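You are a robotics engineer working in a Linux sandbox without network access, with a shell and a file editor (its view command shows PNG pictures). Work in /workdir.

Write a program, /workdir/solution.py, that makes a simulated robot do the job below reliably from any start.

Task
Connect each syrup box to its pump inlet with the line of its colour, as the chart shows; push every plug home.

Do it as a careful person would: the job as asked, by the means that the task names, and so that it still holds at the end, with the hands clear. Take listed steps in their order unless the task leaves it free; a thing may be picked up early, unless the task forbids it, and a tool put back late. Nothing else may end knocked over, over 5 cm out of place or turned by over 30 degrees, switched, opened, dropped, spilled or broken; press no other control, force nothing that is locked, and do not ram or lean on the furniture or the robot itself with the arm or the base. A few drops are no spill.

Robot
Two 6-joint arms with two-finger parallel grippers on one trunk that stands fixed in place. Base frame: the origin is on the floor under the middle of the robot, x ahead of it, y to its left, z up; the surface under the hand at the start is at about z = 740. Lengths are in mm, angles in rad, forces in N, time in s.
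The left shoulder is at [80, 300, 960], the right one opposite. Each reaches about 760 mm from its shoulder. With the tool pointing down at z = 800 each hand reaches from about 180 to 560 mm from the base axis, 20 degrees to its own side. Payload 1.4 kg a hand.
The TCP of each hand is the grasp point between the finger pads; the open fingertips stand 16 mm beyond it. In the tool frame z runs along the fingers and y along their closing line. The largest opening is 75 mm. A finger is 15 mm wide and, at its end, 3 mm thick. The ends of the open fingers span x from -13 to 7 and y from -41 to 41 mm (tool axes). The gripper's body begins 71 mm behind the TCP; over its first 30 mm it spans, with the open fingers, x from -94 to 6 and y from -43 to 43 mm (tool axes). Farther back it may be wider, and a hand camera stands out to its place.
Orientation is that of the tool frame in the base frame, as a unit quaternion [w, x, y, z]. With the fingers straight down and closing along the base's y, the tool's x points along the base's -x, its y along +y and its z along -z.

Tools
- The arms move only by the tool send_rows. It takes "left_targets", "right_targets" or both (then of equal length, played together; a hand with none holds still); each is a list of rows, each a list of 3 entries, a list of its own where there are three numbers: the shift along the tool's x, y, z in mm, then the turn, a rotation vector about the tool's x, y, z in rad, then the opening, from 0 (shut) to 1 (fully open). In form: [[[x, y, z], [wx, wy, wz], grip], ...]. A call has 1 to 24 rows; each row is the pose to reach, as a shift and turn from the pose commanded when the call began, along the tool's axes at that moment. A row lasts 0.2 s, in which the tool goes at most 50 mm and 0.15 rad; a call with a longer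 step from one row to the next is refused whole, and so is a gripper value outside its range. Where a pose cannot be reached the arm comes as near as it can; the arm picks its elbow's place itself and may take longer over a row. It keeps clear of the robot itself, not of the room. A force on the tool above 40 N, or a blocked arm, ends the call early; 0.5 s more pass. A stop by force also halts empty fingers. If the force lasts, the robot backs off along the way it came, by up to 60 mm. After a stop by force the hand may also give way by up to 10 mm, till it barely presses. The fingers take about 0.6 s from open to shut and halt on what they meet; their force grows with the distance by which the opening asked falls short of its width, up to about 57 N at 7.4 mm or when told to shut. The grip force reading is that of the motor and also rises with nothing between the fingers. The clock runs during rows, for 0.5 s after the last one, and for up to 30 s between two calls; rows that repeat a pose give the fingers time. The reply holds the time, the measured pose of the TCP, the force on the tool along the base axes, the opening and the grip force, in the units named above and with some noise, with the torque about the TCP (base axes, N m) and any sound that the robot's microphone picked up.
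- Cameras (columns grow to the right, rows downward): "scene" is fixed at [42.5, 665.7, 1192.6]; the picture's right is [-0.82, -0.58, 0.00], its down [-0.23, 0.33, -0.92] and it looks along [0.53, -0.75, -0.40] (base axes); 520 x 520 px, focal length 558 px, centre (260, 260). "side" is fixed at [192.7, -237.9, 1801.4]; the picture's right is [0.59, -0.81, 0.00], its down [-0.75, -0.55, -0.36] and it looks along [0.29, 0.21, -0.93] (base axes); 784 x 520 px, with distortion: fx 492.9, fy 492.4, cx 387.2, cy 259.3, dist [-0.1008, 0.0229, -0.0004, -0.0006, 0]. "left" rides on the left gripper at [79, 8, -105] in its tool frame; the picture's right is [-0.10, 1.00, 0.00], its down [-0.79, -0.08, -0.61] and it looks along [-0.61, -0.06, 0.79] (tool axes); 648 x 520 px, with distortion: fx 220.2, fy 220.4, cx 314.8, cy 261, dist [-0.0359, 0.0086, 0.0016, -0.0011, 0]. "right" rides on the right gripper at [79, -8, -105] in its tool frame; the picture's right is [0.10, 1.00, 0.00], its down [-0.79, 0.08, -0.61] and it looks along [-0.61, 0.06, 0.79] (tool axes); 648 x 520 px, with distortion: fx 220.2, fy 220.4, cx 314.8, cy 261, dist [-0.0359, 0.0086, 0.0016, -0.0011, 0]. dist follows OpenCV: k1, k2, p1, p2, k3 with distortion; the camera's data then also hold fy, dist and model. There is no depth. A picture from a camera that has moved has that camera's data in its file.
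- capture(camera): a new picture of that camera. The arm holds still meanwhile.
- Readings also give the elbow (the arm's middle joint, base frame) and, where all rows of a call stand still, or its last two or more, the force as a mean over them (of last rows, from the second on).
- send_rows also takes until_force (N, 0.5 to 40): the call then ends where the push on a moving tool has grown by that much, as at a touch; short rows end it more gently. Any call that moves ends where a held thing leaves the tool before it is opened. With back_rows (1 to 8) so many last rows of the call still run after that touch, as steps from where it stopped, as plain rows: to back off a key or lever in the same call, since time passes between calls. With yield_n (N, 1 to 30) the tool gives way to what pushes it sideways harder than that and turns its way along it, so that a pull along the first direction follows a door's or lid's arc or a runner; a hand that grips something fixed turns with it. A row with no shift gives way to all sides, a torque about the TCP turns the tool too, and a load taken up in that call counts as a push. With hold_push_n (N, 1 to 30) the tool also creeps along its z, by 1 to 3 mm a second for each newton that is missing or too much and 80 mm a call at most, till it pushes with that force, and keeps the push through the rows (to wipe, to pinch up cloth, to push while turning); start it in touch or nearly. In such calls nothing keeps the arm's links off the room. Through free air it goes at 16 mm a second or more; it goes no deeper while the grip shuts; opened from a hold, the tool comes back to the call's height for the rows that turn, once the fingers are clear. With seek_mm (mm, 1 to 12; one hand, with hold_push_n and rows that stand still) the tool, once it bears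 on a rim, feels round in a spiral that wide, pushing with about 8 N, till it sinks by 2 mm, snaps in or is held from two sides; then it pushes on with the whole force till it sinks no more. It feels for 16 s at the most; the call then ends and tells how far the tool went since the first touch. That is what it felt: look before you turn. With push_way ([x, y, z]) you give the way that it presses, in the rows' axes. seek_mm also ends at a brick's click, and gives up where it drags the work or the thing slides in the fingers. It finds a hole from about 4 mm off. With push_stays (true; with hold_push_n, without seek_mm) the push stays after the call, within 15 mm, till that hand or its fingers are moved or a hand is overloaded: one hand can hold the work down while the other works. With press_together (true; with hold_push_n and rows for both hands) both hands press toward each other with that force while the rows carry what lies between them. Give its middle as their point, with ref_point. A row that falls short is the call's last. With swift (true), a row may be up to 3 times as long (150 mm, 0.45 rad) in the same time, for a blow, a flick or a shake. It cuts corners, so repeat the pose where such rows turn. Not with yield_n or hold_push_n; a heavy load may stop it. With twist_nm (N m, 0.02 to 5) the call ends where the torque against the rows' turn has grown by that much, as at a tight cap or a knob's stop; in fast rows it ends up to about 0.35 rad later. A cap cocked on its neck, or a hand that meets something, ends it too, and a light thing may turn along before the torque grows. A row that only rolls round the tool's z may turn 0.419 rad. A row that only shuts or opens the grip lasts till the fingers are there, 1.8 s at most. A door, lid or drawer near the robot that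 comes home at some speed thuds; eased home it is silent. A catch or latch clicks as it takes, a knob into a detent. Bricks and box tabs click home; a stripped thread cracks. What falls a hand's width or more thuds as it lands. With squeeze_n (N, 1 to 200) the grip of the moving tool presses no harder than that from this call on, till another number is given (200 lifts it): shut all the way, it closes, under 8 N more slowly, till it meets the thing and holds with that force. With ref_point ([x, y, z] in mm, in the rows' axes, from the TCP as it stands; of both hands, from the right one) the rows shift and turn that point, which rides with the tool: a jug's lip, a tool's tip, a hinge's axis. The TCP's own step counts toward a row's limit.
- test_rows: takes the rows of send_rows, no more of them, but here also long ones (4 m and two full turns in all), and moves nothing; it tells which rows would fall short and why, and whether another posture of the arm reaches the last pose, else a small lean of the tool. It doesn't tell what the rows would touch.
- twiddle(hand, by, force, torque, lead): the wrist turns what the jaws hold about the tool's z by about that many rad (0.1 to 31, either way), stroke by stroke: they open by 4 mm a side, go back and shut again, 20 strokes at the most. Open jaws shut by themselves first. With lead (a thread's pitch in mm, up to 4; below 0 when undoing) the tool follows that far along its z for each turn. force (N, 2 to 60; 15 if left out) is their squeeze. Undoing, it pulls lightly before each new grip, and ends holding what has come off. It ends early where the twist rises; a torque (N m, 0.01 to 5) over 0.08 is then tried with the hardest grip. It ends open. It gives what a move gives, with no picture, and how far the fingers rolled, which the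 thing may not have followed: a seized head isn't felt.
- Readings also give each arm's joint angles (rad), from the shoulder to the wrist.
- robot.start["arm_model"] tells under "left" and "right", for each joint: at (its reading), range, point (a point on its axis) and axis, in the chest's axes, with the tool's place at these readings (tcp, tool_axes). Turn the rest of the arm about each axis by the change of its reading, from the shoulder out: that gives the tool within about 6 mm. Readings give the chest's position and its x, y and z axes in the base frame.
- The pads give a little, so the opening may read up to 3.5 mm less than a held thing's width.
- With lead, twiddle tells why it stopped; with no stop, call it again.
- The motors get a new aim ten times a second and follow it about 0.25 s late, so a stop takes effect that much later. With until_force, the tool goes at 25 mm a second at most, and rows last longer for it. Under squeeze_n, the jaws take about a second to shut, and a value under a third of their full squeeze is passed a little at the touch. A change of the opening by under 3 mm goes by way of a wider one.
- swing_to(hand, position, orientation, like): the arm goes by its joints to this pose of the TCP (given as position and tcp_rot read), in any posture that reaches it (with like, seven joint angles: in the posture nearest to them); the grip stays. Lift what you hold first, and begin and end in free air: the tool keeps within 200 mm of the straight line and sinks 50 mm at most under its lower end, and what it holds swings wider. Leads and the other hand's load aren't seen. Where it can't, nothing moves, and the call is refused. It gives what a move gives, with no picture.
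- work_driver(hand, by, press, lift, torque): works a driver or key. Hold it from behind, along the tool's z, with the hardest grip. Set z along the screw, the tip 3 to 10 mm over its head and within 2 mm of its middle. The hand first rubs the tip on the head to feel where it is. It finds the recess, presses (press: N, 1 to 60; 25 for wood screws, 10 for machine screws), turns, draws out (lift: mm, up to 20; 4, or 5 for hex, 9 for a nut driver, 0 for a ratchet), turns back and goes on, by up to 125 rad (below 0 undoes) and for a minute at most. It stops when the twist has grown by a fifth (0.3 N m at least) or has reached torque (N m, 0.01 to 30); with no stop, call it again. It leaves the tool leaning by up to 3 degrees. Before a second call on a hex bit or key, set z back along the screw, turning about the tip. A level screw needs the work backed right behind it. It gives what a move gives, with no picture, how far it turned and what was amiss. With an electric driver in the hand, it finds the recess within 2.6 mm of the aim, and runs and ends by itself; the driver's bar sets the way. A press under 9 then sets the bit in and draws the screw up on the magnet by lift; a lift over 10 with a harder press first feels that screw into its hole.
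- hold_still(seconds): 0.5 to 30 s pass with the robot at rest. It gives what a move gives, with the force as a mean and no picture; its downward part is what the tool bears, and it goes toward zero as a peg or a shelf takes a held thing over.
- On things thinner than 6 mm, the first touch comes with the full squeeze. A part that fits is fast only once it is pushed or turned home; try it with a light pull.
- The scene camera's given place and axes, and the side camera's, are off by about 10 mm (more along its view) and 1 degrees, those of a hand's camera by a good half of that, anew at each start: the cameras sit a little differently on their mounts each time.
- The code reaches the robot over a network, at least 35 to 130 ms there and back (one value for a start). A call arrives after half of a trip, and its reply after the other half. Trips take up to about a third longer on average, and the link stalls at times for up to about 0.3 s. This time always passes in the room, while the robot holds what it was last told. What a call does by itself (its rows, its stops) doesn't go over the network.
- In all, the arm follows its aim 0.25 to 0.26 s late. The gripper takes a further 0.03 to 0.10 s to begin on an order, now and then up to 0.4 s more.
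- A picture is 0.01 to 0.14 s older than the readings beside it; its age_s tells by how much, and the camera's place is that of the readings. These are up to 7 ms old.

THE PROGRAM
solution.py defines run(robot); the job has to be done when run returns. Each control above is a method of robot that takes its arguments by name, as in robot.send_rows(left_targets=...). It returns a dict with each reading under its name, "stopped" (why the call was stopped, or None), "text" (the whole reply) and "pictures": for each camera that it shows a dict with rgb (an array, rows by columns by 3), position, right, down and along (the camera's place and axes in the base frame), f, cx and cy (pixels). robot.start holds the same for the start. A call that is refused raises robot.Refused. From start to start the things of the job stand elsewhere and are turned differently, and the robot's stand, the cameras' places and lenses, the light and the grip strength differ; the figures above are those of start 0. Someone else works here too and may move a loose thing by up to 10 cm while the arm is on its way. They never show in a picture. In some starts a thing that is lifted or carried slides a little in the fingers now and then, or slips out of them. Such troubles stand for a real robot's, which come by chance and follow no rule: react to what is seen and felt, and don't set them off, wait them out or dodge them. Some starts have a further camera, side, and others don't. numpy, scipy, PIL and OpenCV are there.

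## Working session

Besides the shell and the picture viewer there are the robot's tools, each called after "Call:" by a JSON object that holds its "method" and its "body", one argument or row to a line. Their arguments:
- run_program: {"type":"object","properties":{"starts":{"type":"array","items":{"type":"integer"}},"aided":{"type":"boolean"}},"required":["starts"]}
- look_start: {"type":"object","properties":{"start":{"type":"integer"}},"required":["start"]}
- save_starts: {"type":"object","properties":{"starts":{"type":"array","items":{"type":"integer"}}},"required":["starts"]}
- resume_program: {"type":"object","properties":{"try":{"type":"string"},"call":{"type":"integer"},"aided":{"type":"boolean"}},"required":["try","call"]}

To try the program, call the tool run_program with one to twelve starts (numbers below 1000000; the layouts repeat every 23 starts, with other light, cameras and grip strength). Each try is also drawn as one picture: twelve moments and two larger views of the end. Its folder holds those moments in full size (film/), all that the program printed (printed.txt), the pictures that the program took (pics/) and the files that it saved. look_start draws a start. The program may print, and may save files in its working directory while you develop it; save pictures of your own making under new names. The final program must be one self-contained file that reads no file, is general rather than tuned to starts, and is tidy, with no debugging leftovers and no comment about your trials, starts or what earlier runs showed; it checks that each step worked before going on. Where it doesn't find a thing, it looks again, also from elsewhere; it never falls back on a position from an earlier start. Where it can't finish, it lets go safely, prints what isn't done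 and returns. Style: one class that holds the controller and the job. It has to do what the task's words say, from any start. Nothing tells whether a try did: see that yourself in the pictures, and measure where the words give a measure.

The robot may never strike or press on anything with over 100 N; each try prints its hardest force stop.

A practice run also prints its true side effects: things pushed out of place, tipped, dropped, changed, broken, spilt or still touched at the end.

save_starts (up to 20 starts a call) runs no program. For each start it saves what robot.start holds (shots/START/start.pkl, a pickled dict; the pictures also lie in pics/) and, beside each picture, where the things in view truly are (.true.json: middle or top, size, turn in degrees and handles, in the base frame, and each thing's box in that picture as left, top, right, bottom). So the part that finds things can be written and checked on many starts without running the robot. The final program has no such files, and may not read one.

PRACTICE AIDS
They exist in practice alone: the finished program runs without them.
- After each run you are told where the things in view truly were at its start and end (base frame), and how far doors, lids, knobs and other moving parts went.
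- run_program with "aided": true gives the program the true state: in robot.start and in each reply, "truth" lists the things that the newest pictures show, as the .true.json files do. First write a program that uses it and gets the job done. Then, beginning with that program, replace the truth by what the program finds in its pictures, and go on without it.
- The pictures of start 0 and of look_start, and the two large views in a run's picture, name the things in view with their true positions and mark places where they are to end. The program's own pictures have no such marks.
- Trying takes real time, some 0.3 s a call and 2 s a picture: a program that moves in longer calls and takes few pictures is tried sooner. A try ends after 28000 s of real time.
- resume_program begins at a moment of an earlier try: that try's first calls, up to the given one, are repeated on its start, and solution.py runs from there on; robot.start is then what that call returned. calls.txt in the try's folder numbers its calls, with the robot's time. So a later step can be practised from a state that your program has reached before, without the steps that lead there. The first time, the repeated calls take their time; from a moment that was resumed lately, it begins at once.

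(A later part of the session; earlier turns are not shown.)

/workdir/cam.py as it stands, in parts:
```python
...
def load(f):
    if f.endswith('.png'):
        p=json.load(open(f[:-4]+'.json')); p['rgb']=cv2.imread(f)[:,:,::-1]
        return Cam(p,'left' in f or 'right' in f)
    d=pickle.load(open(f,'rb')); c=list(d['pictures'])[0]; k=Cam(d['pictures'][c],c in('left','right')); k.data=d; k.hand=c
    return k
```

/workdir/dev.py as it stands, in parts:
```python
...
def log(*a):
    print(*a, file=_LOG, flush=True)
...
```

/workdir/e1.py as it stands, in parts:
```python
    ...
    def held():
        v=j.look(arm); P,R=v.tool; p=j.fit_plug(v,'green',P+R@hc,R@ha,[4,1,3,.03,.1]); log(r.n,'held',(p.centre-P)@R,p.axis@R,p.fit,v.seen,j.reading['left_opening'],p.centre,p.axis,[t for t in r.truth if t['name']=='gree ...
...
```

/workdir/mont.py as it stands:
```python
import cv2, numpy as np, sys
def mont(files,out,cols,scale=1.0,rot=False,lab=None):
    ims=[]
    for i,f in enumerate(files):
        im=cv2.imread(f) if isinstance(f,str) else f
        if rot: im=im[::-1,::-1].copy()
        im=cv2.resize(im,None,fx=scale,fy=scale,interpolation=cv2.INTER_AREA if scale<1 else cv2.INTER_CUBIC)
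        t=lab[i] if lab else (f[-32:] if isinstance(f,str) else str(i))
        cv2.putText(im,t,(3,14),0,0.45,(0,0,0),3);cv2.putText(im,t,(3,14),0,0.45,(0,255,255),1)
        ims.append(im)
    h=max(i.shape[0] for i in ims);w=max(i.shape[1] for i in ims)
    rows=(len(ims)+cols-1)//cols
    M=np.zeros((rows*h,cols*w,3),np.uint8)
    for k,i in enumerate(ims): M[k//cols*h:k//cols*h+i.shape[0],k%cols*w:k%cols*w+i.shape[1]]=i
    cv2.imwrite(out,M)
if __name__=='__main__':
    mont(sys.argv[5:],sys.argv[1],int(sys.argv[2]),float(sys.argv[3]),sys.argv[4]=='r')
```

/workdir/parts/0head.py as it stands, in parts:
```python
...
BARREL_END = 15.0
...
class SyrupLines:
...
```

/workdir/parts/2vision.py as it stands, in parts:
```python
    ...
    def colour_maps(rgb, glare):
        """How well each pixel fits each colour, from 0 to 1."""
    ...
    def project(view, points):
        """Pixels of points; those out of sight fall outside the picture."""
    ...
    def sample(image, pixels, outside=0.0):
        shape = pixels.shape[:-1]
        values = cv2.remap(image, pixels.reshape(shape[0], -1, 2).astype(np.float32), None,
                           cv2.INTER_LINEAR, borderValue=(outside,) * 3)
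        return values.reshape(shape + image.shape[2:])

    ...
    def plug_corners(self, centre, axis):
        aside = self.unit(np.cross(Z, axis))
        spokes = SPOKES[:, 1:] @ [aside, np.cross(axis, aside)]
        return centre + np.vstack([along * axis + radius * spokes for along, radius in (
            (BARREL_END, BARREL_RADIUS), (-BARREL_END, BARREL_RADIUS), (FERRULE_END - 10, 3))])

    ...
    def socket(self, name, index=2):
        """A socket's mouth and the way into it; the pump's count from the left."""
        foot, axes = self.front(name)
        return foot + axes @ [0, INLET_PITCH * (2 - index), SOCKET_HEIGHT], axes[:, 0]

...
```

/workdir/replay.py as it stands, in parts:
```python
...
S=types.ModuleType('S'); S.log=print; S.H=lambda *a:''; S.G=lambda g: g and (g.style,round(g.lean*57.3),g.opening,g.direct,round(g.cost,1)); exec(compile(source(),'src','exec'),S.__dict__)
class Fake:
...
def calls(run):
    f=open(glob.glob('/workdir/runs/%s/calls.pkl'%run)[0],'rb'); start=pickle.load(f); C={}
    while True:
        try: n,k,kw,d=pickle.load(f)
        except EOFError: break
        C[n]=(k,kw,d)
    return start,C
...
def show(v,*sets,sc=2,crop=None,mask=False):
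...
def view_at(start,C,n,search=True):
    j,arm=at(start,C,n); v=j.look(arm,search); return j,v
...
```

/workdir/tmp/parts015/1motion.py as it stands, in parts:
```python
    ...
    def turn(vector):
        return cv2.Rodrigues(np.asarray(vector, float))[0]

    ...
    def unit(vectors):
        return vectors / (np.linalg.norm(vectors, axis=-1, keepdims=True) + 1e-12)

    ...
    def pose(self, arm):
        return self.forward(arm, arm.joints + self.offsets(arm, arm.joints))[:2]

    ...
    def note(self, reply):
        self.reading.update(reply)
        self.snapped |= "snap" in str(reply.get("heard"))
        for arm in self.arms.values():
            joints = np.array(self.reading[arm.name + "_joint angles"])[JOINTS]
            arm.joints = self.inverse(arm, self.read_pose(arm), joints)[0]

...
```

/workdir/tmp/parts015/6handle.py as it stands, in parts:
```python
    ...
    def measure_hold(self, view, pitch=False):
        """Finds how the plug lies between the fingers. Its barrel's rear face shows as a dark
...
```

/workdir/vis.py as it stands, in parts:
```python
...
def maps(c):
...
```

View /workdir/tmp/a.jpg

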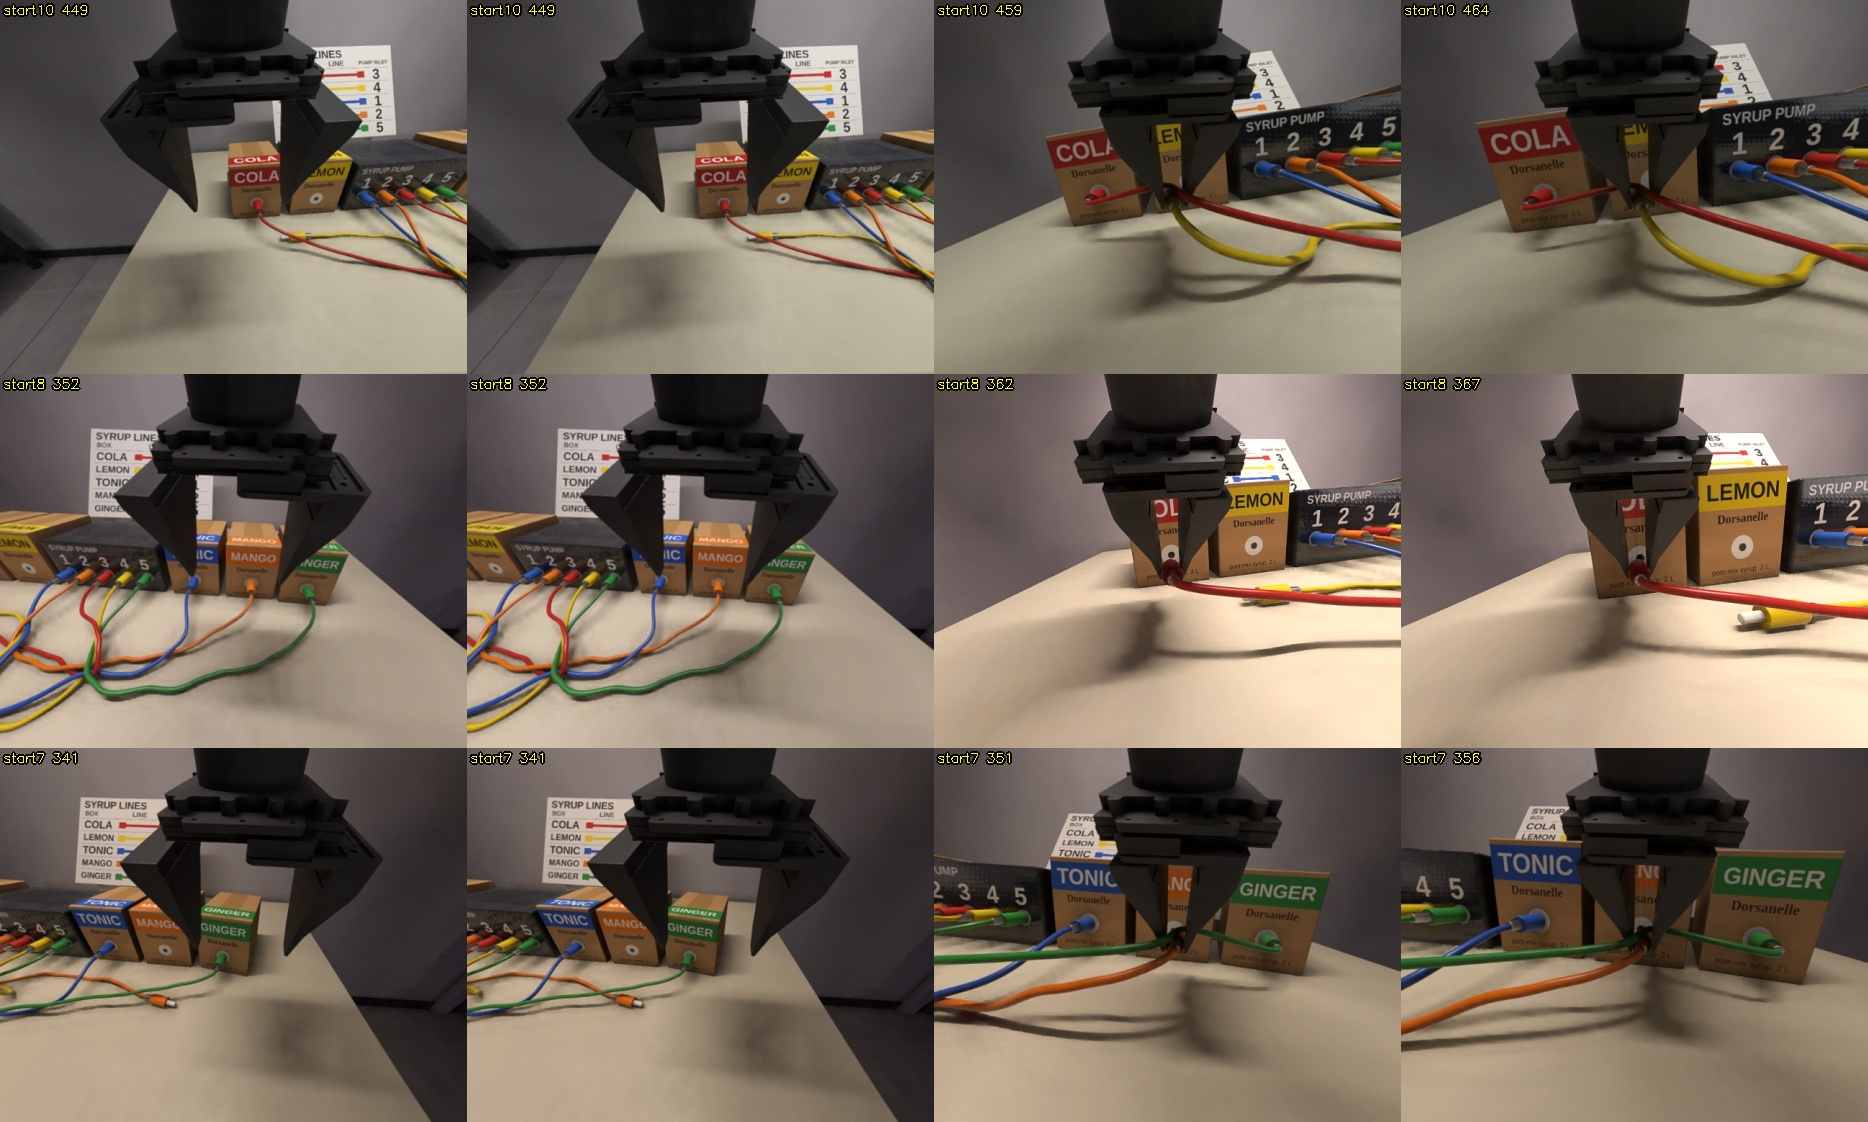

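```bash
cd /workdir && cat > t_hold5.py <<'EOF'
from replay import *
ims=[];lab=[]
for a in sys.argv[1:]:
    run,ns=a.split(':'); s,C=calls(run)
    for n in map(int,ns.split(',')):
        j,v=view_at(s,C,n,False); arm=v.arm
        def circ():
            P,R=v.tool;h=arm.held; c=j.plug_corners(P+R@h.centre,R@h.axis); return c[24:48:1],c[:24:2]
        b=circ(); pitch=C[n+1][0]=='send_rows' and C[n-2][0]=='capture'
        j.measure_hold(v,pitch); a_=circ()
        q=j.project(v,b[0]).mean(0).astype(int)
        ims.append(show(v,b[0][::2],np.vstack(a_),sc=4,crop=(q[0]-38,q[1]-50,q[0]+38,q[1]+36))); lab.append(run[9:]+' %d %d'%(n,pitch))
mont(ims,'tmp/a.jpg',6,1,lab=lab)
EOF
python3 t_hold5.py 015_start19:174,179,210,39,44 015_start16:372,377,157,162 015_start10:41,46,148,153 015_start15:70,75,302,307,469,474 015_start7:106,111 015_start6:232,237
```

```text
  hold 0 [0.  0.9 1. ] 0.0 0.29
  hold 0 [ 4.  0. -5.] 2.0 0.56
  hold 0 [ 6.    0.3  -3.25] 0.75 0.57
  hold 0 [ 6.    0.   -0.75] 0.0 0.52
  hold 0 [0. 0. 0.] 0.5 0.91
  hold 0 [0.  0.3 3. ] 0.0 0.57
  hold 0 [ 4.    0.6  -0.75] -2.25 0.89
  hold 0 [ 0.    0.   -4.75] 0.0 0.53
  hold 0 [ 2.    0.3  -0.25] -0.5 0.95
  hold 0 [0.   1.2  6.25] 0.0 0.27
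  hold 0 [ 0.    0.3  -3.75] 0.5 0.51
  hold 0 [-2.    0.9   0.75] 0.0 0.36
  hold 0 [ 0.   -0.6   3.75] -3.25 0.69
  hold 0 [0.   0.3  4.25] 0.0 0.33
  hold 0 [ 0.    0.   -5.75] 2.25 0.52
  hold 0 [ 2.   -0.3   5.25] 0.0 0.36
  hold 0 [ 6.   0.  -7.5] 2.75 0.56
  hold 0 [4.  0.  3.5] 0.0 0.59
  hold 0 [0. 0. 0.] -2.0 0.91
  hold 0 [ 6.  -0.6 -3.5] 0.0 0.3
  hold 0 [ 2.  -0.6 -0.5] 1.25 0.67
  hold 0 [0.  0.6 7. ] 0.0 0.25
  hold 0 [ 0.    0.3  -0.75] -0.75 0.56
```

View /workdir/tmp/a.jpg

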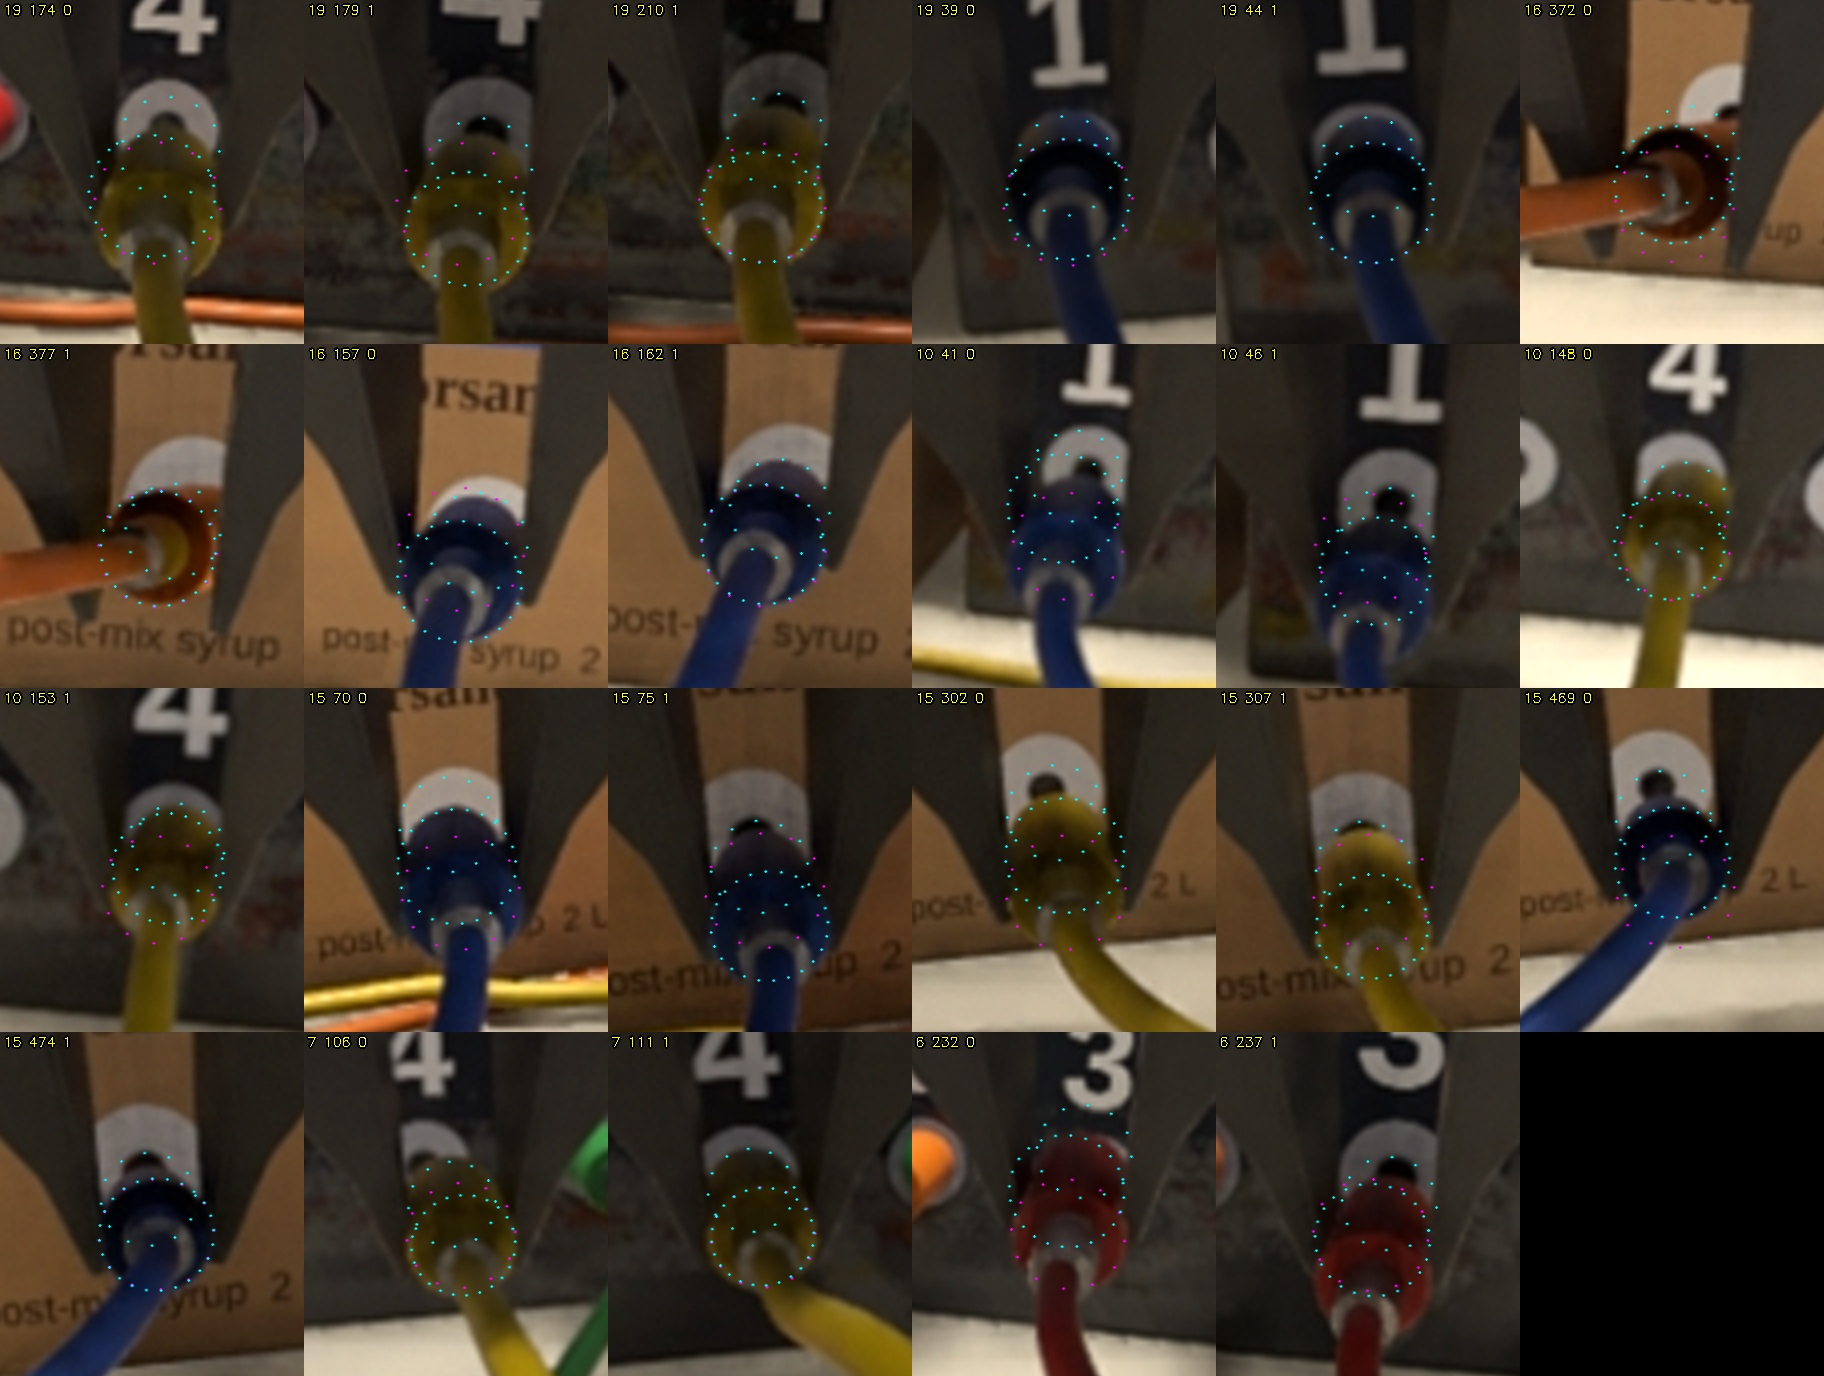

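```bash
cd /workdir && cat t_hold4.py | head -60; ls runs/ | tail -30 | tr '\n' ' '; df -h . | tail -1
```

```text
from t_hold3 import *
import copy
D=data(sys.argv[1:]); start,C=calls('011_start1'); j,_=at(start,C,6)
for S.PR,S.PA in [(.01,.005),(.01,.015),(.01,.03),(.02,.015),(.03,.015),(.02,1)]:
    E=[]
    for tip,vs in D:
        h0=vs[0].arm.held; h=copy.deepcopy(h0); F=np.array([h.axis,S.Y,np.cross(h.axis,S.Y)]); e=list(F@(h.centre+31*h.axis-tip))
        for v,p in zip(vs[::2],(0,1)):
            v.arm.held=h; j.measure_hold(v,p); v.arm.held=h0; e+=list(F@(h.centre+31*h.axis-tip))
        E.append(e+[57.3*h.axis@F[2]])
    E=np.array(E); print(S.PR,S.PA); print(np.median(E,0)); print(E.std(0)); print(np.abs(E-np.median(E,0)).max(0))
print(E[:,-1].round(),E[:,-2].round(1))
009_start0 010_start0 011_start1 011_start15 011_start2 011_start3 011_start4 011_start6 011_start7 011_start9 012_start0 012_start1 012_start3 013_start0 013_start1 013_start3 013_start4 014_start0 015_start1 015_start10 015_start14 015_start15 015_start16 015_start19 015_start2 015_start5 015_start6 015_start7 015_start8 015_start9 /dev/vda        252G  4.0G   78G   5% /
```

```bash
cd /workdir && cat > t_hold6.py <<'EOF'
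from replay import *
import re,os,copy
def nums(s): return [float(x) for x in re.findall(r'-?\d+\.?\d*(?:e[-+]\d+)?',s)]
def build(run):
    s,C=calls(run); out=[]; cur=None
    for l in open('runs/%s/log.txt'%run):
        t=l.split()
        if not t: continue
        if t[0]=='HANDLE': cur=dict(run=run,h=int(t[1]),colour=t[3],front=t[4],pics=[],pecks=[],dmax=0,tilt=None); out.append(cur)
        elif t[0]=='present':
            m=re.search(r'tilt (\d+)/([\d.]+)',l)
            if m and not cur['pics']: cur['tilt']=float(m[2])-int(m[1])
            cur['np']=cur.get('np',0)+1
        elif t[0]=='hold': cur['pics'].append(int(t[1]))
        elif t[0]=='peck': cur['pecks'].append(int(t[1])); cur['dmax']=0
        elif t[0]=='F': cur['dmax']=max(cur['dmax'],nums(l)[1])
    res=[]
    for c in out:
        if c['dmax']<6.5 or not c['pecks'] or c['np']>1: continue
        n=c['pics'][-1]; j,v=view_at(s,C,n,False); arm=v.arm
        port=[p for p in j.ports if p.colour==c['colour'] and p.front==c['front']][0]
        j.note(C[c['pecks'][-1]][2]); P,R=j.pose(arm); c['tip']=(j.socket(port.front,port.index)[0]-P)@R
        c['views']=[]
        for n in c['pics'][:2]:
            j,v=view_at(s,C,n,False)
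            x0,y0=250,200
            v.centre=v.centre-[x0,y0]; v.rgb=v.rgb[y0:y0+170,x0:x0+170].copy(); v.maps=v.hand=v.hidden=None
            c['views'].append(v)
        res.append(c)
    return res
def data(pats):
    D=[]
    for pat in pats:
        for r in sorted(glob.glob('runs/'+pat)):
            f='tmp/hold_%s.pkl'%r[5:]
            if not os.path.exists(f): pickle.dump(build(r[5:]),open(f,'wb'))
            D+=pickle.load(open(f,'rb'))
    for c in D:
        for v in c['views']: v.maps=S.SyrupLines.colour_maps(v.rgb,0*v.rgb[...,0])
    return D
def evaluate(D,fn,draw=0):
    E=[];ims=[]
    s,C=None,None
    for c in D:
        h=copy.deepcopy(c['views'][0].arm.held); F=np.array([h.axis,S.Y,np.cross(h.axis,S.Y)]); arm=c['views'][0].arm
        def err():
            e=h.centre+31*h.axis-c['tip']; sight=h.centre-arm.camera[0]; d=e@h.axis
            return [d,*(F@(e-d*sight/(sight@h.axis)))[1:]]
        e=err(); hs=[]
        for v,p in zip(c['views'],(0,1)):
            h0=v.arm.held; v.arm.held=h; fn(v,p); v.arm.held=h0; e+=err(); hs.append(copy.deepcopy(h))
        E.append(e+[57.3*h.axis@F[2]-(c['tilt'] or 0)]); c['hs']=hs
    E=np.array(E); print('med',np.median(E,0)); print('std',E.std(0)); print('>1.5',(np.abs(E-np.median(E,0))>1.5).sum(0),len(E))
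    if draw:
        lab=[]
        for i in np.argsort(-np.abs(E[:,8]-np.median(E[:,8]))-0.4*np.abs(E[:,5]))[:12]:
            for v,h in zip(D[i]['views'],D[i]['hs']):
                P,R=v.tool; cc=J.plug_corners(P+R@h.centre,R@h.axis); q=J.project(v,cc[24:48]).mean(0).astype(int).clip(52,130)
                w=copy.copy(v); w.rgb=255*(v.rgb/255)**.7
                ims.append(show(w,cc[24:48:2],cc[:24:2],sc=4,crop=(q[0]-38,q[1]-50,q[0]+38,q[1]+36))); lab.append(D[i]['run'][9:]+' %d %s'%(D[i]['h'],E[i,[2,5,8,9]].round(1)))
        mont(ims,'tmp/a.jpg',6,1,lab=lab)
    return E
J=S.SyrupLines.__new__(S.SyrupLines); J.robot=Fake(); S.log=lambda *a:None
if __name__=='__main__':
    D=data(sys.argv[1:]); evaluate(D,J.measure_hold,1)
EOF
time python3 t_hold6.py '015*'
```

```text
med [ 2.17  0.13  0.74  2.71  0.22  0.84  2.75  0.21  0.39 -1.08]
std [2.47 0.65 1.6  2.44 0.68 1.84 2.57 0.66 1.19 2.95]
>1.5 [47  4 26 44  5 21 43  5 13 54] 115
real	0m55.014s
user	0m48.091s
sys	0m7.585s
```

View /workdir/tmp/a.jpg

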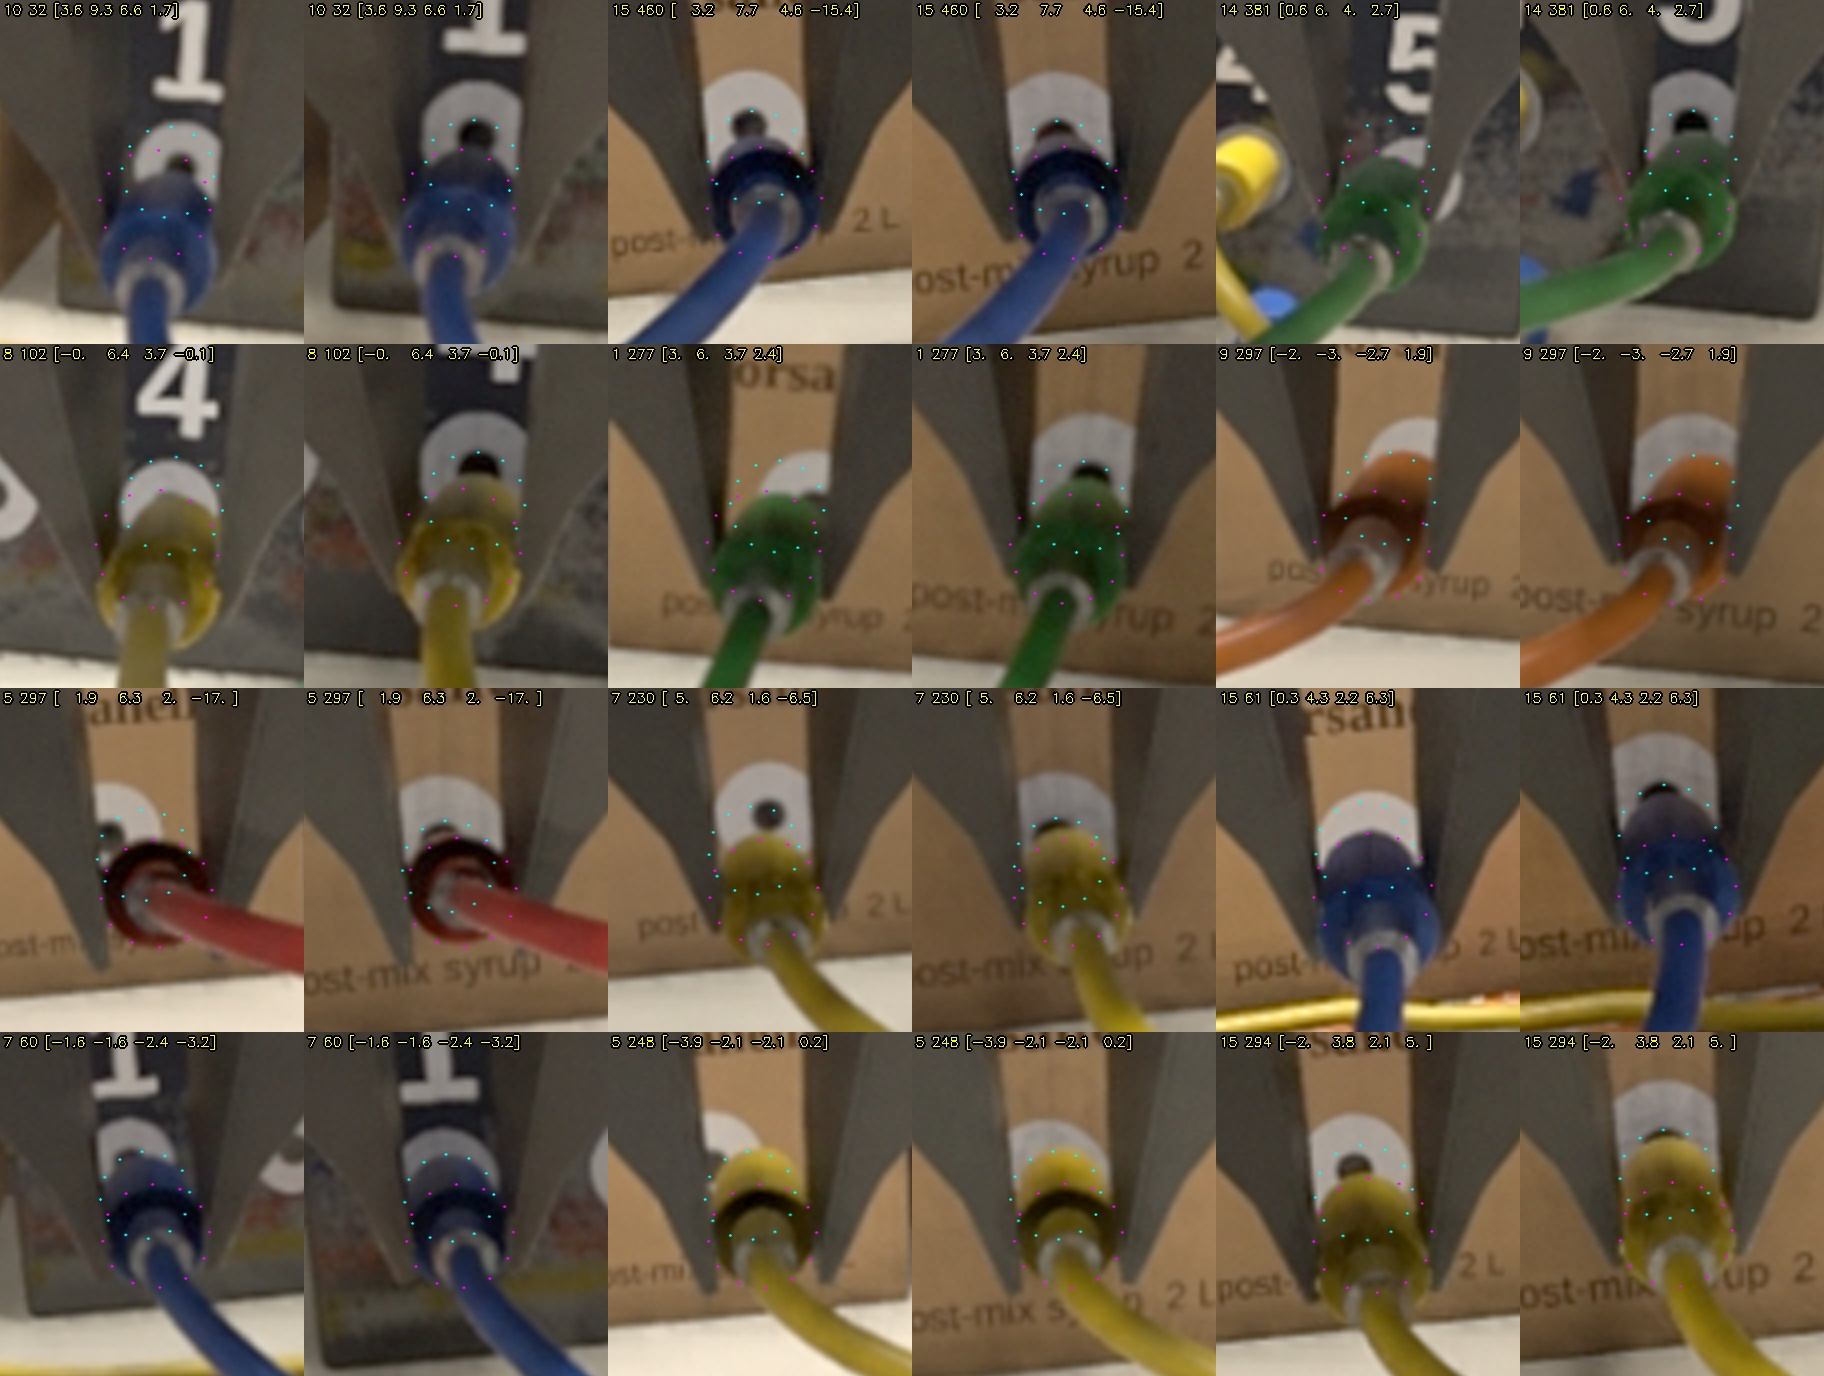

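```bash
cd /workdir && cat > t_hold7.py <<'EOF'
from t_hold6 import *
DEG=S.DEG;Y=S.Y;Z=S.Z;BARREL_END=15
def make(w1=1,w2=1,c=12,s0=.5,wf=.5,pz=.005,pr=.01,px=.008,amax=140,rin=7.9,rout=9.3,fin=8.0,fout=9.6,wd=0,hid=.3,fa=49):
  def measure_hold(view, pitch=False):
        self=J
        held, (position, turn) = view.arm.held, view.tool
        frame = np.array([held.axis, Y, np.cross(held.axis, Y)])
        middle = held.centre * [1, 0, 1]
        shifts = np.moveaxis(np.mgrid[-18:13:2.0, -1.5:1.6:0.3, -9:9.1:0.25], 0, 3)
        grey=view.maps['grey']; value=cv2.GaussianBlur(view.rgb,(0,0),.6).max(2)
        pale=(w1+w2)*np.log(grey+c)-w2*np.log(value+c)
        def rim(image,end, angles, radius):
            spokes = np.outer(np.cos(angles * DEG), frame[2]) + np.outer(np.sin(angles * DEG), Y)
            points = (middle + end * BARREL_END * held.axis + shifts @ frame
                      + radius * spokes[:, None, None, None])
            return self.sample(image, self.project(view, position + points @ turn.T))
        inner, outer = (rim(pale,-1, np.linspace(-amax, amax, 24), radius) for radius in (rin, rout))
        rear = np.tanh((outer-inner) / s0).mean(axis=0)
        inner, outer = (rim(grey,1, np.linspace(-fa, fa, 11), radius) for radius in (fin, fout))
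        front = np.tanh((outer - inner) / np.percentile(outer, 95) / 0.4)
        front = front.mean(axis=0)*(1-wd)+wd*np.median(front,axis=0)
        rise = shifts[0, 0, :, 2] - shifts[0, 0, :, 2:]
        sight = (view.arm.camera[0] - middle) @ frame.T
        hidden = rise < 4 + 2 * BARREL_END * sight[2] / sight[0]
        scores = (rear[..., None] + wf * pitch * np.where(hidden, hid, front[:, :, None])
                  - pr * np.abs(rise) - np.abs(shifts) @ [[px], [0], [pz]])
        best = np.unravel_index(scores.argmax(), scores.shape)
        held.centre = middle + (shifts[best[:3]] + Z * rise[best[2:]] / 2) @ frame
        held.axis = self.unit(2 * BARREL_END * held.axis + rise[best[2:]] * frame[2])
  return measure_hold
if __name__=='__main__':
  D=data(['015*'])
  for a in sys.argv[1:]:
    print('--',a); evaluate(D,eval('make(%s)'%a),1)
EOF
(python3 t_hold7.py "w1=0,w2=1,s0=.4" "w1=.5,w2=1,s0=.6" "w1=1,w2=1,s0=1" > tmp/o1.txt &  python3 t_hold7.py "w1=.25,w2=1,s0=.3" "w1=.25,w2=1,s0=.6" "w1=.5,w2=1,s0=.3" > tmp/o2.txt; wait; cat tmp/o1.txt tmp/o2.txt)
```

```text
-- w1=0,w2=1,s0=.4
med [ 2.17  0.13  0.74  2.51  0.13  0.91  2.52  0.14  0.33 -1.15]
std [2.47 0.65 1.6  3.39 0.76 2.16 3.66 0.66 1.91 4.13]
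>1.5 [47  4 26 60  8 31 65  4 17 57] 115
-- w1=.5,w2=1,s0=.6
med [ 2.17  0.13  0.74  2.71  0.18  0.82  2.72  0.17  0.34 -1.15]
std [2.47 0.65 1.6  2.67 0.68 1.57 3.06 0.66 1.37 3.46]
>1.5 [47  4 26 60  6 18 63  6 15 51] 115
-- w1=1,w2=1,s0=1
med [ 2.17  0.13  0.74  2.71  0.2   0.76  2.75  0.2   0.38 -1.08]
std [2.47 0.65 1.6  2.54 0.7  1.49 2.62 0.68 1.35 3.38]
>1.5 [47  4 26 56  7 15 61  6 14 51] 115
-- w1=.25,w2=1,s0=.3
med [ 2.17  0.13  0.74  2.66  0.17  0.83  2.71  0.17  0.32 -1.08]
std [2.47 0.65 1.6  3.27 0.66 1.58 3.8  0.67 1.48 3.66]
>1.5 [47  4 26 62  5 16 66  5 16 52] 115
-- w1=.25,w2=1,s0=.6
med [ 2.17  0.13  0.74  2.56  0.16  0.83  2.62  0.16  0.32 -1.35]
std [2.47 0.65 1.6  2.84 0.69 1.65 3.2  0.66 1.42 3.51]
>1.5 [47  4 26 62  6 18 65  6 15 46] 115
-- w1=.5,w2=1,s0=.3
med [ 2.17  0.13  0.74  2.71  0.16  0.82  2.71  0.14  0.25 -1.18]
std [2.47 0.65 1.6  2.68 0.7  1.56 3.44 0.66 1.38 3.5 ]
>1.5 [47  4 26 60  7 17 66  5 15 50] 115
```

```bash
cd /workdir && python3 t_hold7.py "w1=1,w2=1,s0=.8,amax=155,px=.015"
```

```text
-- w1=1,w2=1,s0=.8,amax=155,px=.015
med [ 2.17  0.13  0.74  2.53  0.13  0.81  2.56  0.16  0.3  -1.25]
std [2.47 0.65 1.6  2.46 0.71 1.62 2.58 0.67 1.32 3.39]
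>1.5 [47  4 26 49  5 19 50  6 15 46] 115
```

View /workdir/tmp/a.jpg

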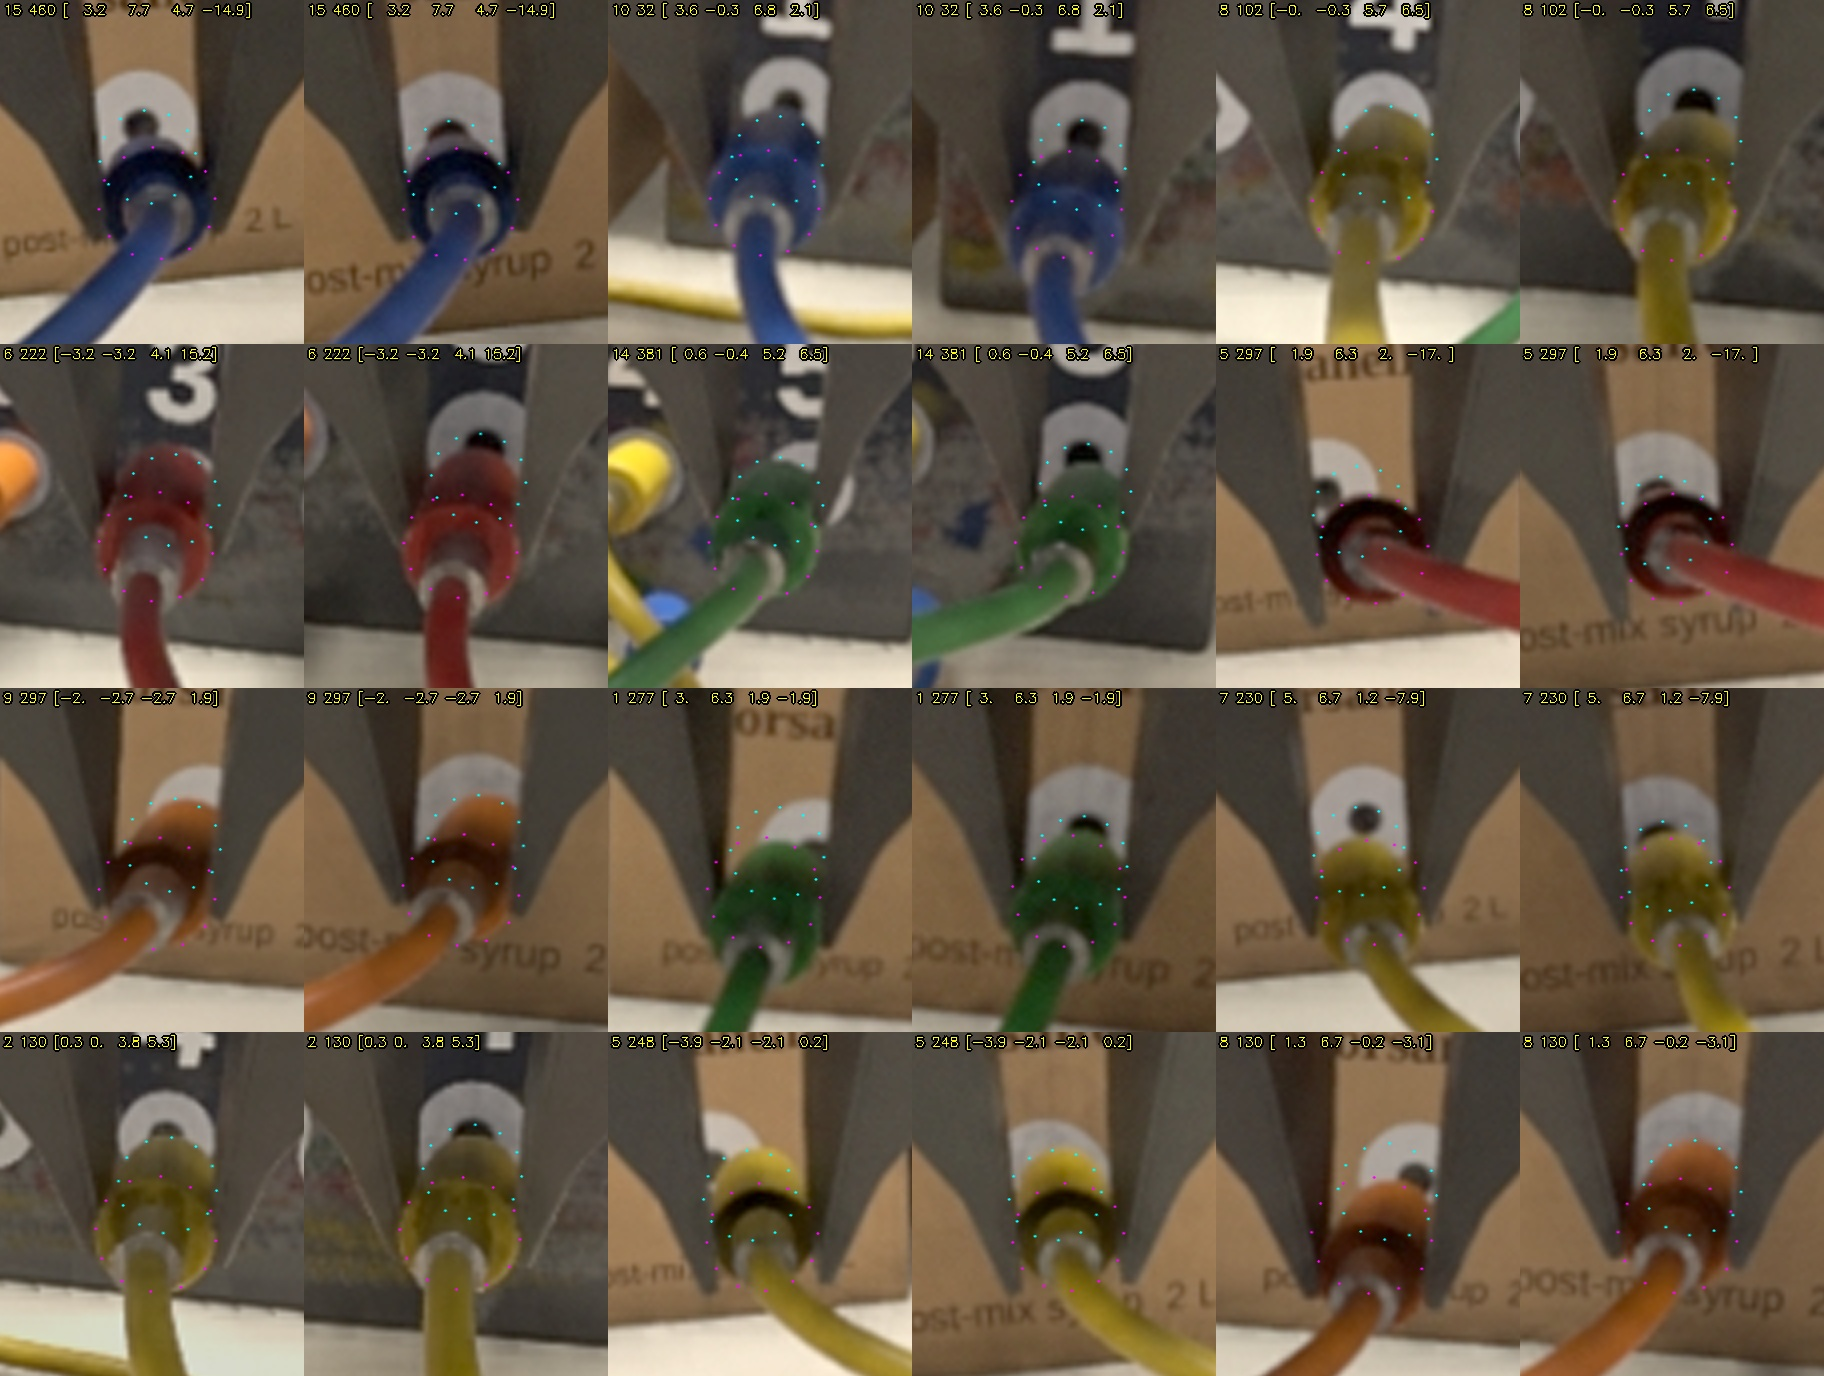

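```bash
cd /workdir && sed -i 's/wd\*np.median(front,axis=0)/wd*np.percentile(front,q,axis=0)/; s/fa=49):/fa=49,q=10,ws=0):/; s/front = np.tanh((outer - inner) \/ np.percentile(outer, 95) \/ 0.4)/top=np.percentile(outer,95); front = np.tanh((outer - inner) \/ top \/ 0.4)-ws*np.clip(inner\/top-.5,0,1)/' t_hold7.py; B="w1=1,w2=1,s0=.9,amax=145,px=.015"; (python3 t_hold7.py "$B,wd=.5" "$B,wd=1" "$B,wd=.5,ws=2" "$B,ws=4,pr=.015" > tmp/o1.txt &  python3 t_hold7.py "$B,ws=2" "$B,ws=4" "$B,ws=4,hid=.1" "$B,ws=4,wf=.35,hid=.2"> tmp/o2.txt; wait; cat tmp/o1.txt tmp/o2.txt)
```

```text
-- w1=1,w2=1,s0=.9,amax=145,px=.015,wd=.5
med [ 2.17  0.13  0.74  2.53  0.17  0.77  2.56  0.16  0.32 -1.45]
std [2.47 0.65 1.6  2.5  0.71 1.49 2.49 0.66 1.24 3.3 ]
>1.5 [47  4 26 49  7 16 50  6 13 41] 115
-- w1=1,w2=1,s0=.9,amax=145,px=.015,wd=1
med [ 2.17  0.13  0.74  2.53  0.17  0.77  2.61  0.16  0.31 -1.45]
std [2.47 0.65 1.6  2.5  0.71 1.49 2.49 0.66 1.42 3.42]
>1.5 [47  4 26 49  7 16 48  6 12 40] 115
-- w1=1,w2=1,s0=.9,amax=145,px=.015,wd=.5,ws=2
med [ 2.17  0.13  0.74  2.53  0.17  0.77  2.62  0.17  0.12 -1.55]
std [2.47 0.65 1.6  2.5  0.71 1.49 2.46 0.62 1.33 3.14]
>1.5 [47  4 26 49  7 16 49  4 13 41] 115
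-- w1=1,w2=1,s0=.9,amax=145,px=.015,ws=4,pr=.015
med [ 2.17  0.13  0.74  2.53  0.17  0.77  2.56  0.17  0.16 -1.45]
std [2.47 0.65 1.6  2.5  0.71 1.49 2.5  0.62 1.09 2.88]
>1.5 [47  4 26 49  7 16 52  5 14 44] 115
-- w1=1,w2=1,s0=.9,amax=145,px=.015,ws=2
med [ 2.17  0.13  0.74  2.53  0.17  0.77  2.56  0.17  0.12 -1.55]
std [2.47 0.65 1.6  2.5  0.71 1.49 2.49 0.63 1.06 3.01]
>1.5 [47  4 26 49  7 16 51  5 14 45] 115
-- w1=1,w2=1,s0=.9,amax=145,px=.015,ws=4
med [ 2.17  0.13  0.74  2.53  0.17  0.77  2.56  0.17  0.1  -1.55]
std [2.47 0.65 1.6  2.5  0.71 1.49 2.49 0.62 1.06 2.94]
>1.5 [47  4 26 49  7 16 51  5 13 43] 115
-- w1=1,w2=1,s0=.9,amax=145,px=.015,ws=4,hid=.1
med [ 2.17  0.13  0.74  2.53  0.17  0.77  2.56  0.17  0.09 -1.51]
std [2.47 0.65 1.6  2.5  0.71 1.49 2.5  0.62 1.   2.93]
>1.5 [47  4 26 49  7 16 51  5 13 45] 115
-- w1=1,w2=1,s0=.9,amax=145,px=.015,ws=4,wf=.35,hid=.2
med [ 2.17  0.13  0.74  2.53  0.17  0.77  2.56  0.23  0.12 -1.51]
std [2.47 0.65 1.6  2.5  0.71 1.49 2.5  0.66 0.99 2.95]
>1.5 [47  4 26 49  7 16 51  5 12 46] 115
```

```bash
cd /workdir && B="w1=1,w2=1,s0=.9,amax=145,px=.015"; python3 t_hold7.py "$B,ws=4,wf=.4,hid=.1"
```

```text
-- w1=1,w2=1,s0=.9,amax=145,px=.015,ws=4,wf=.4,hid=.1
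med [ 2.17  0.13  0.74  2.53  0.17  0.77  2.56  0.23  0.12 -1.55]
std [2.47 0.65 1.6  2.5  0.71 1.49 2.5  0.65 1.   2.94]
>1.5 [47  4 26 49  7 16 51  5 13 43] 115
```

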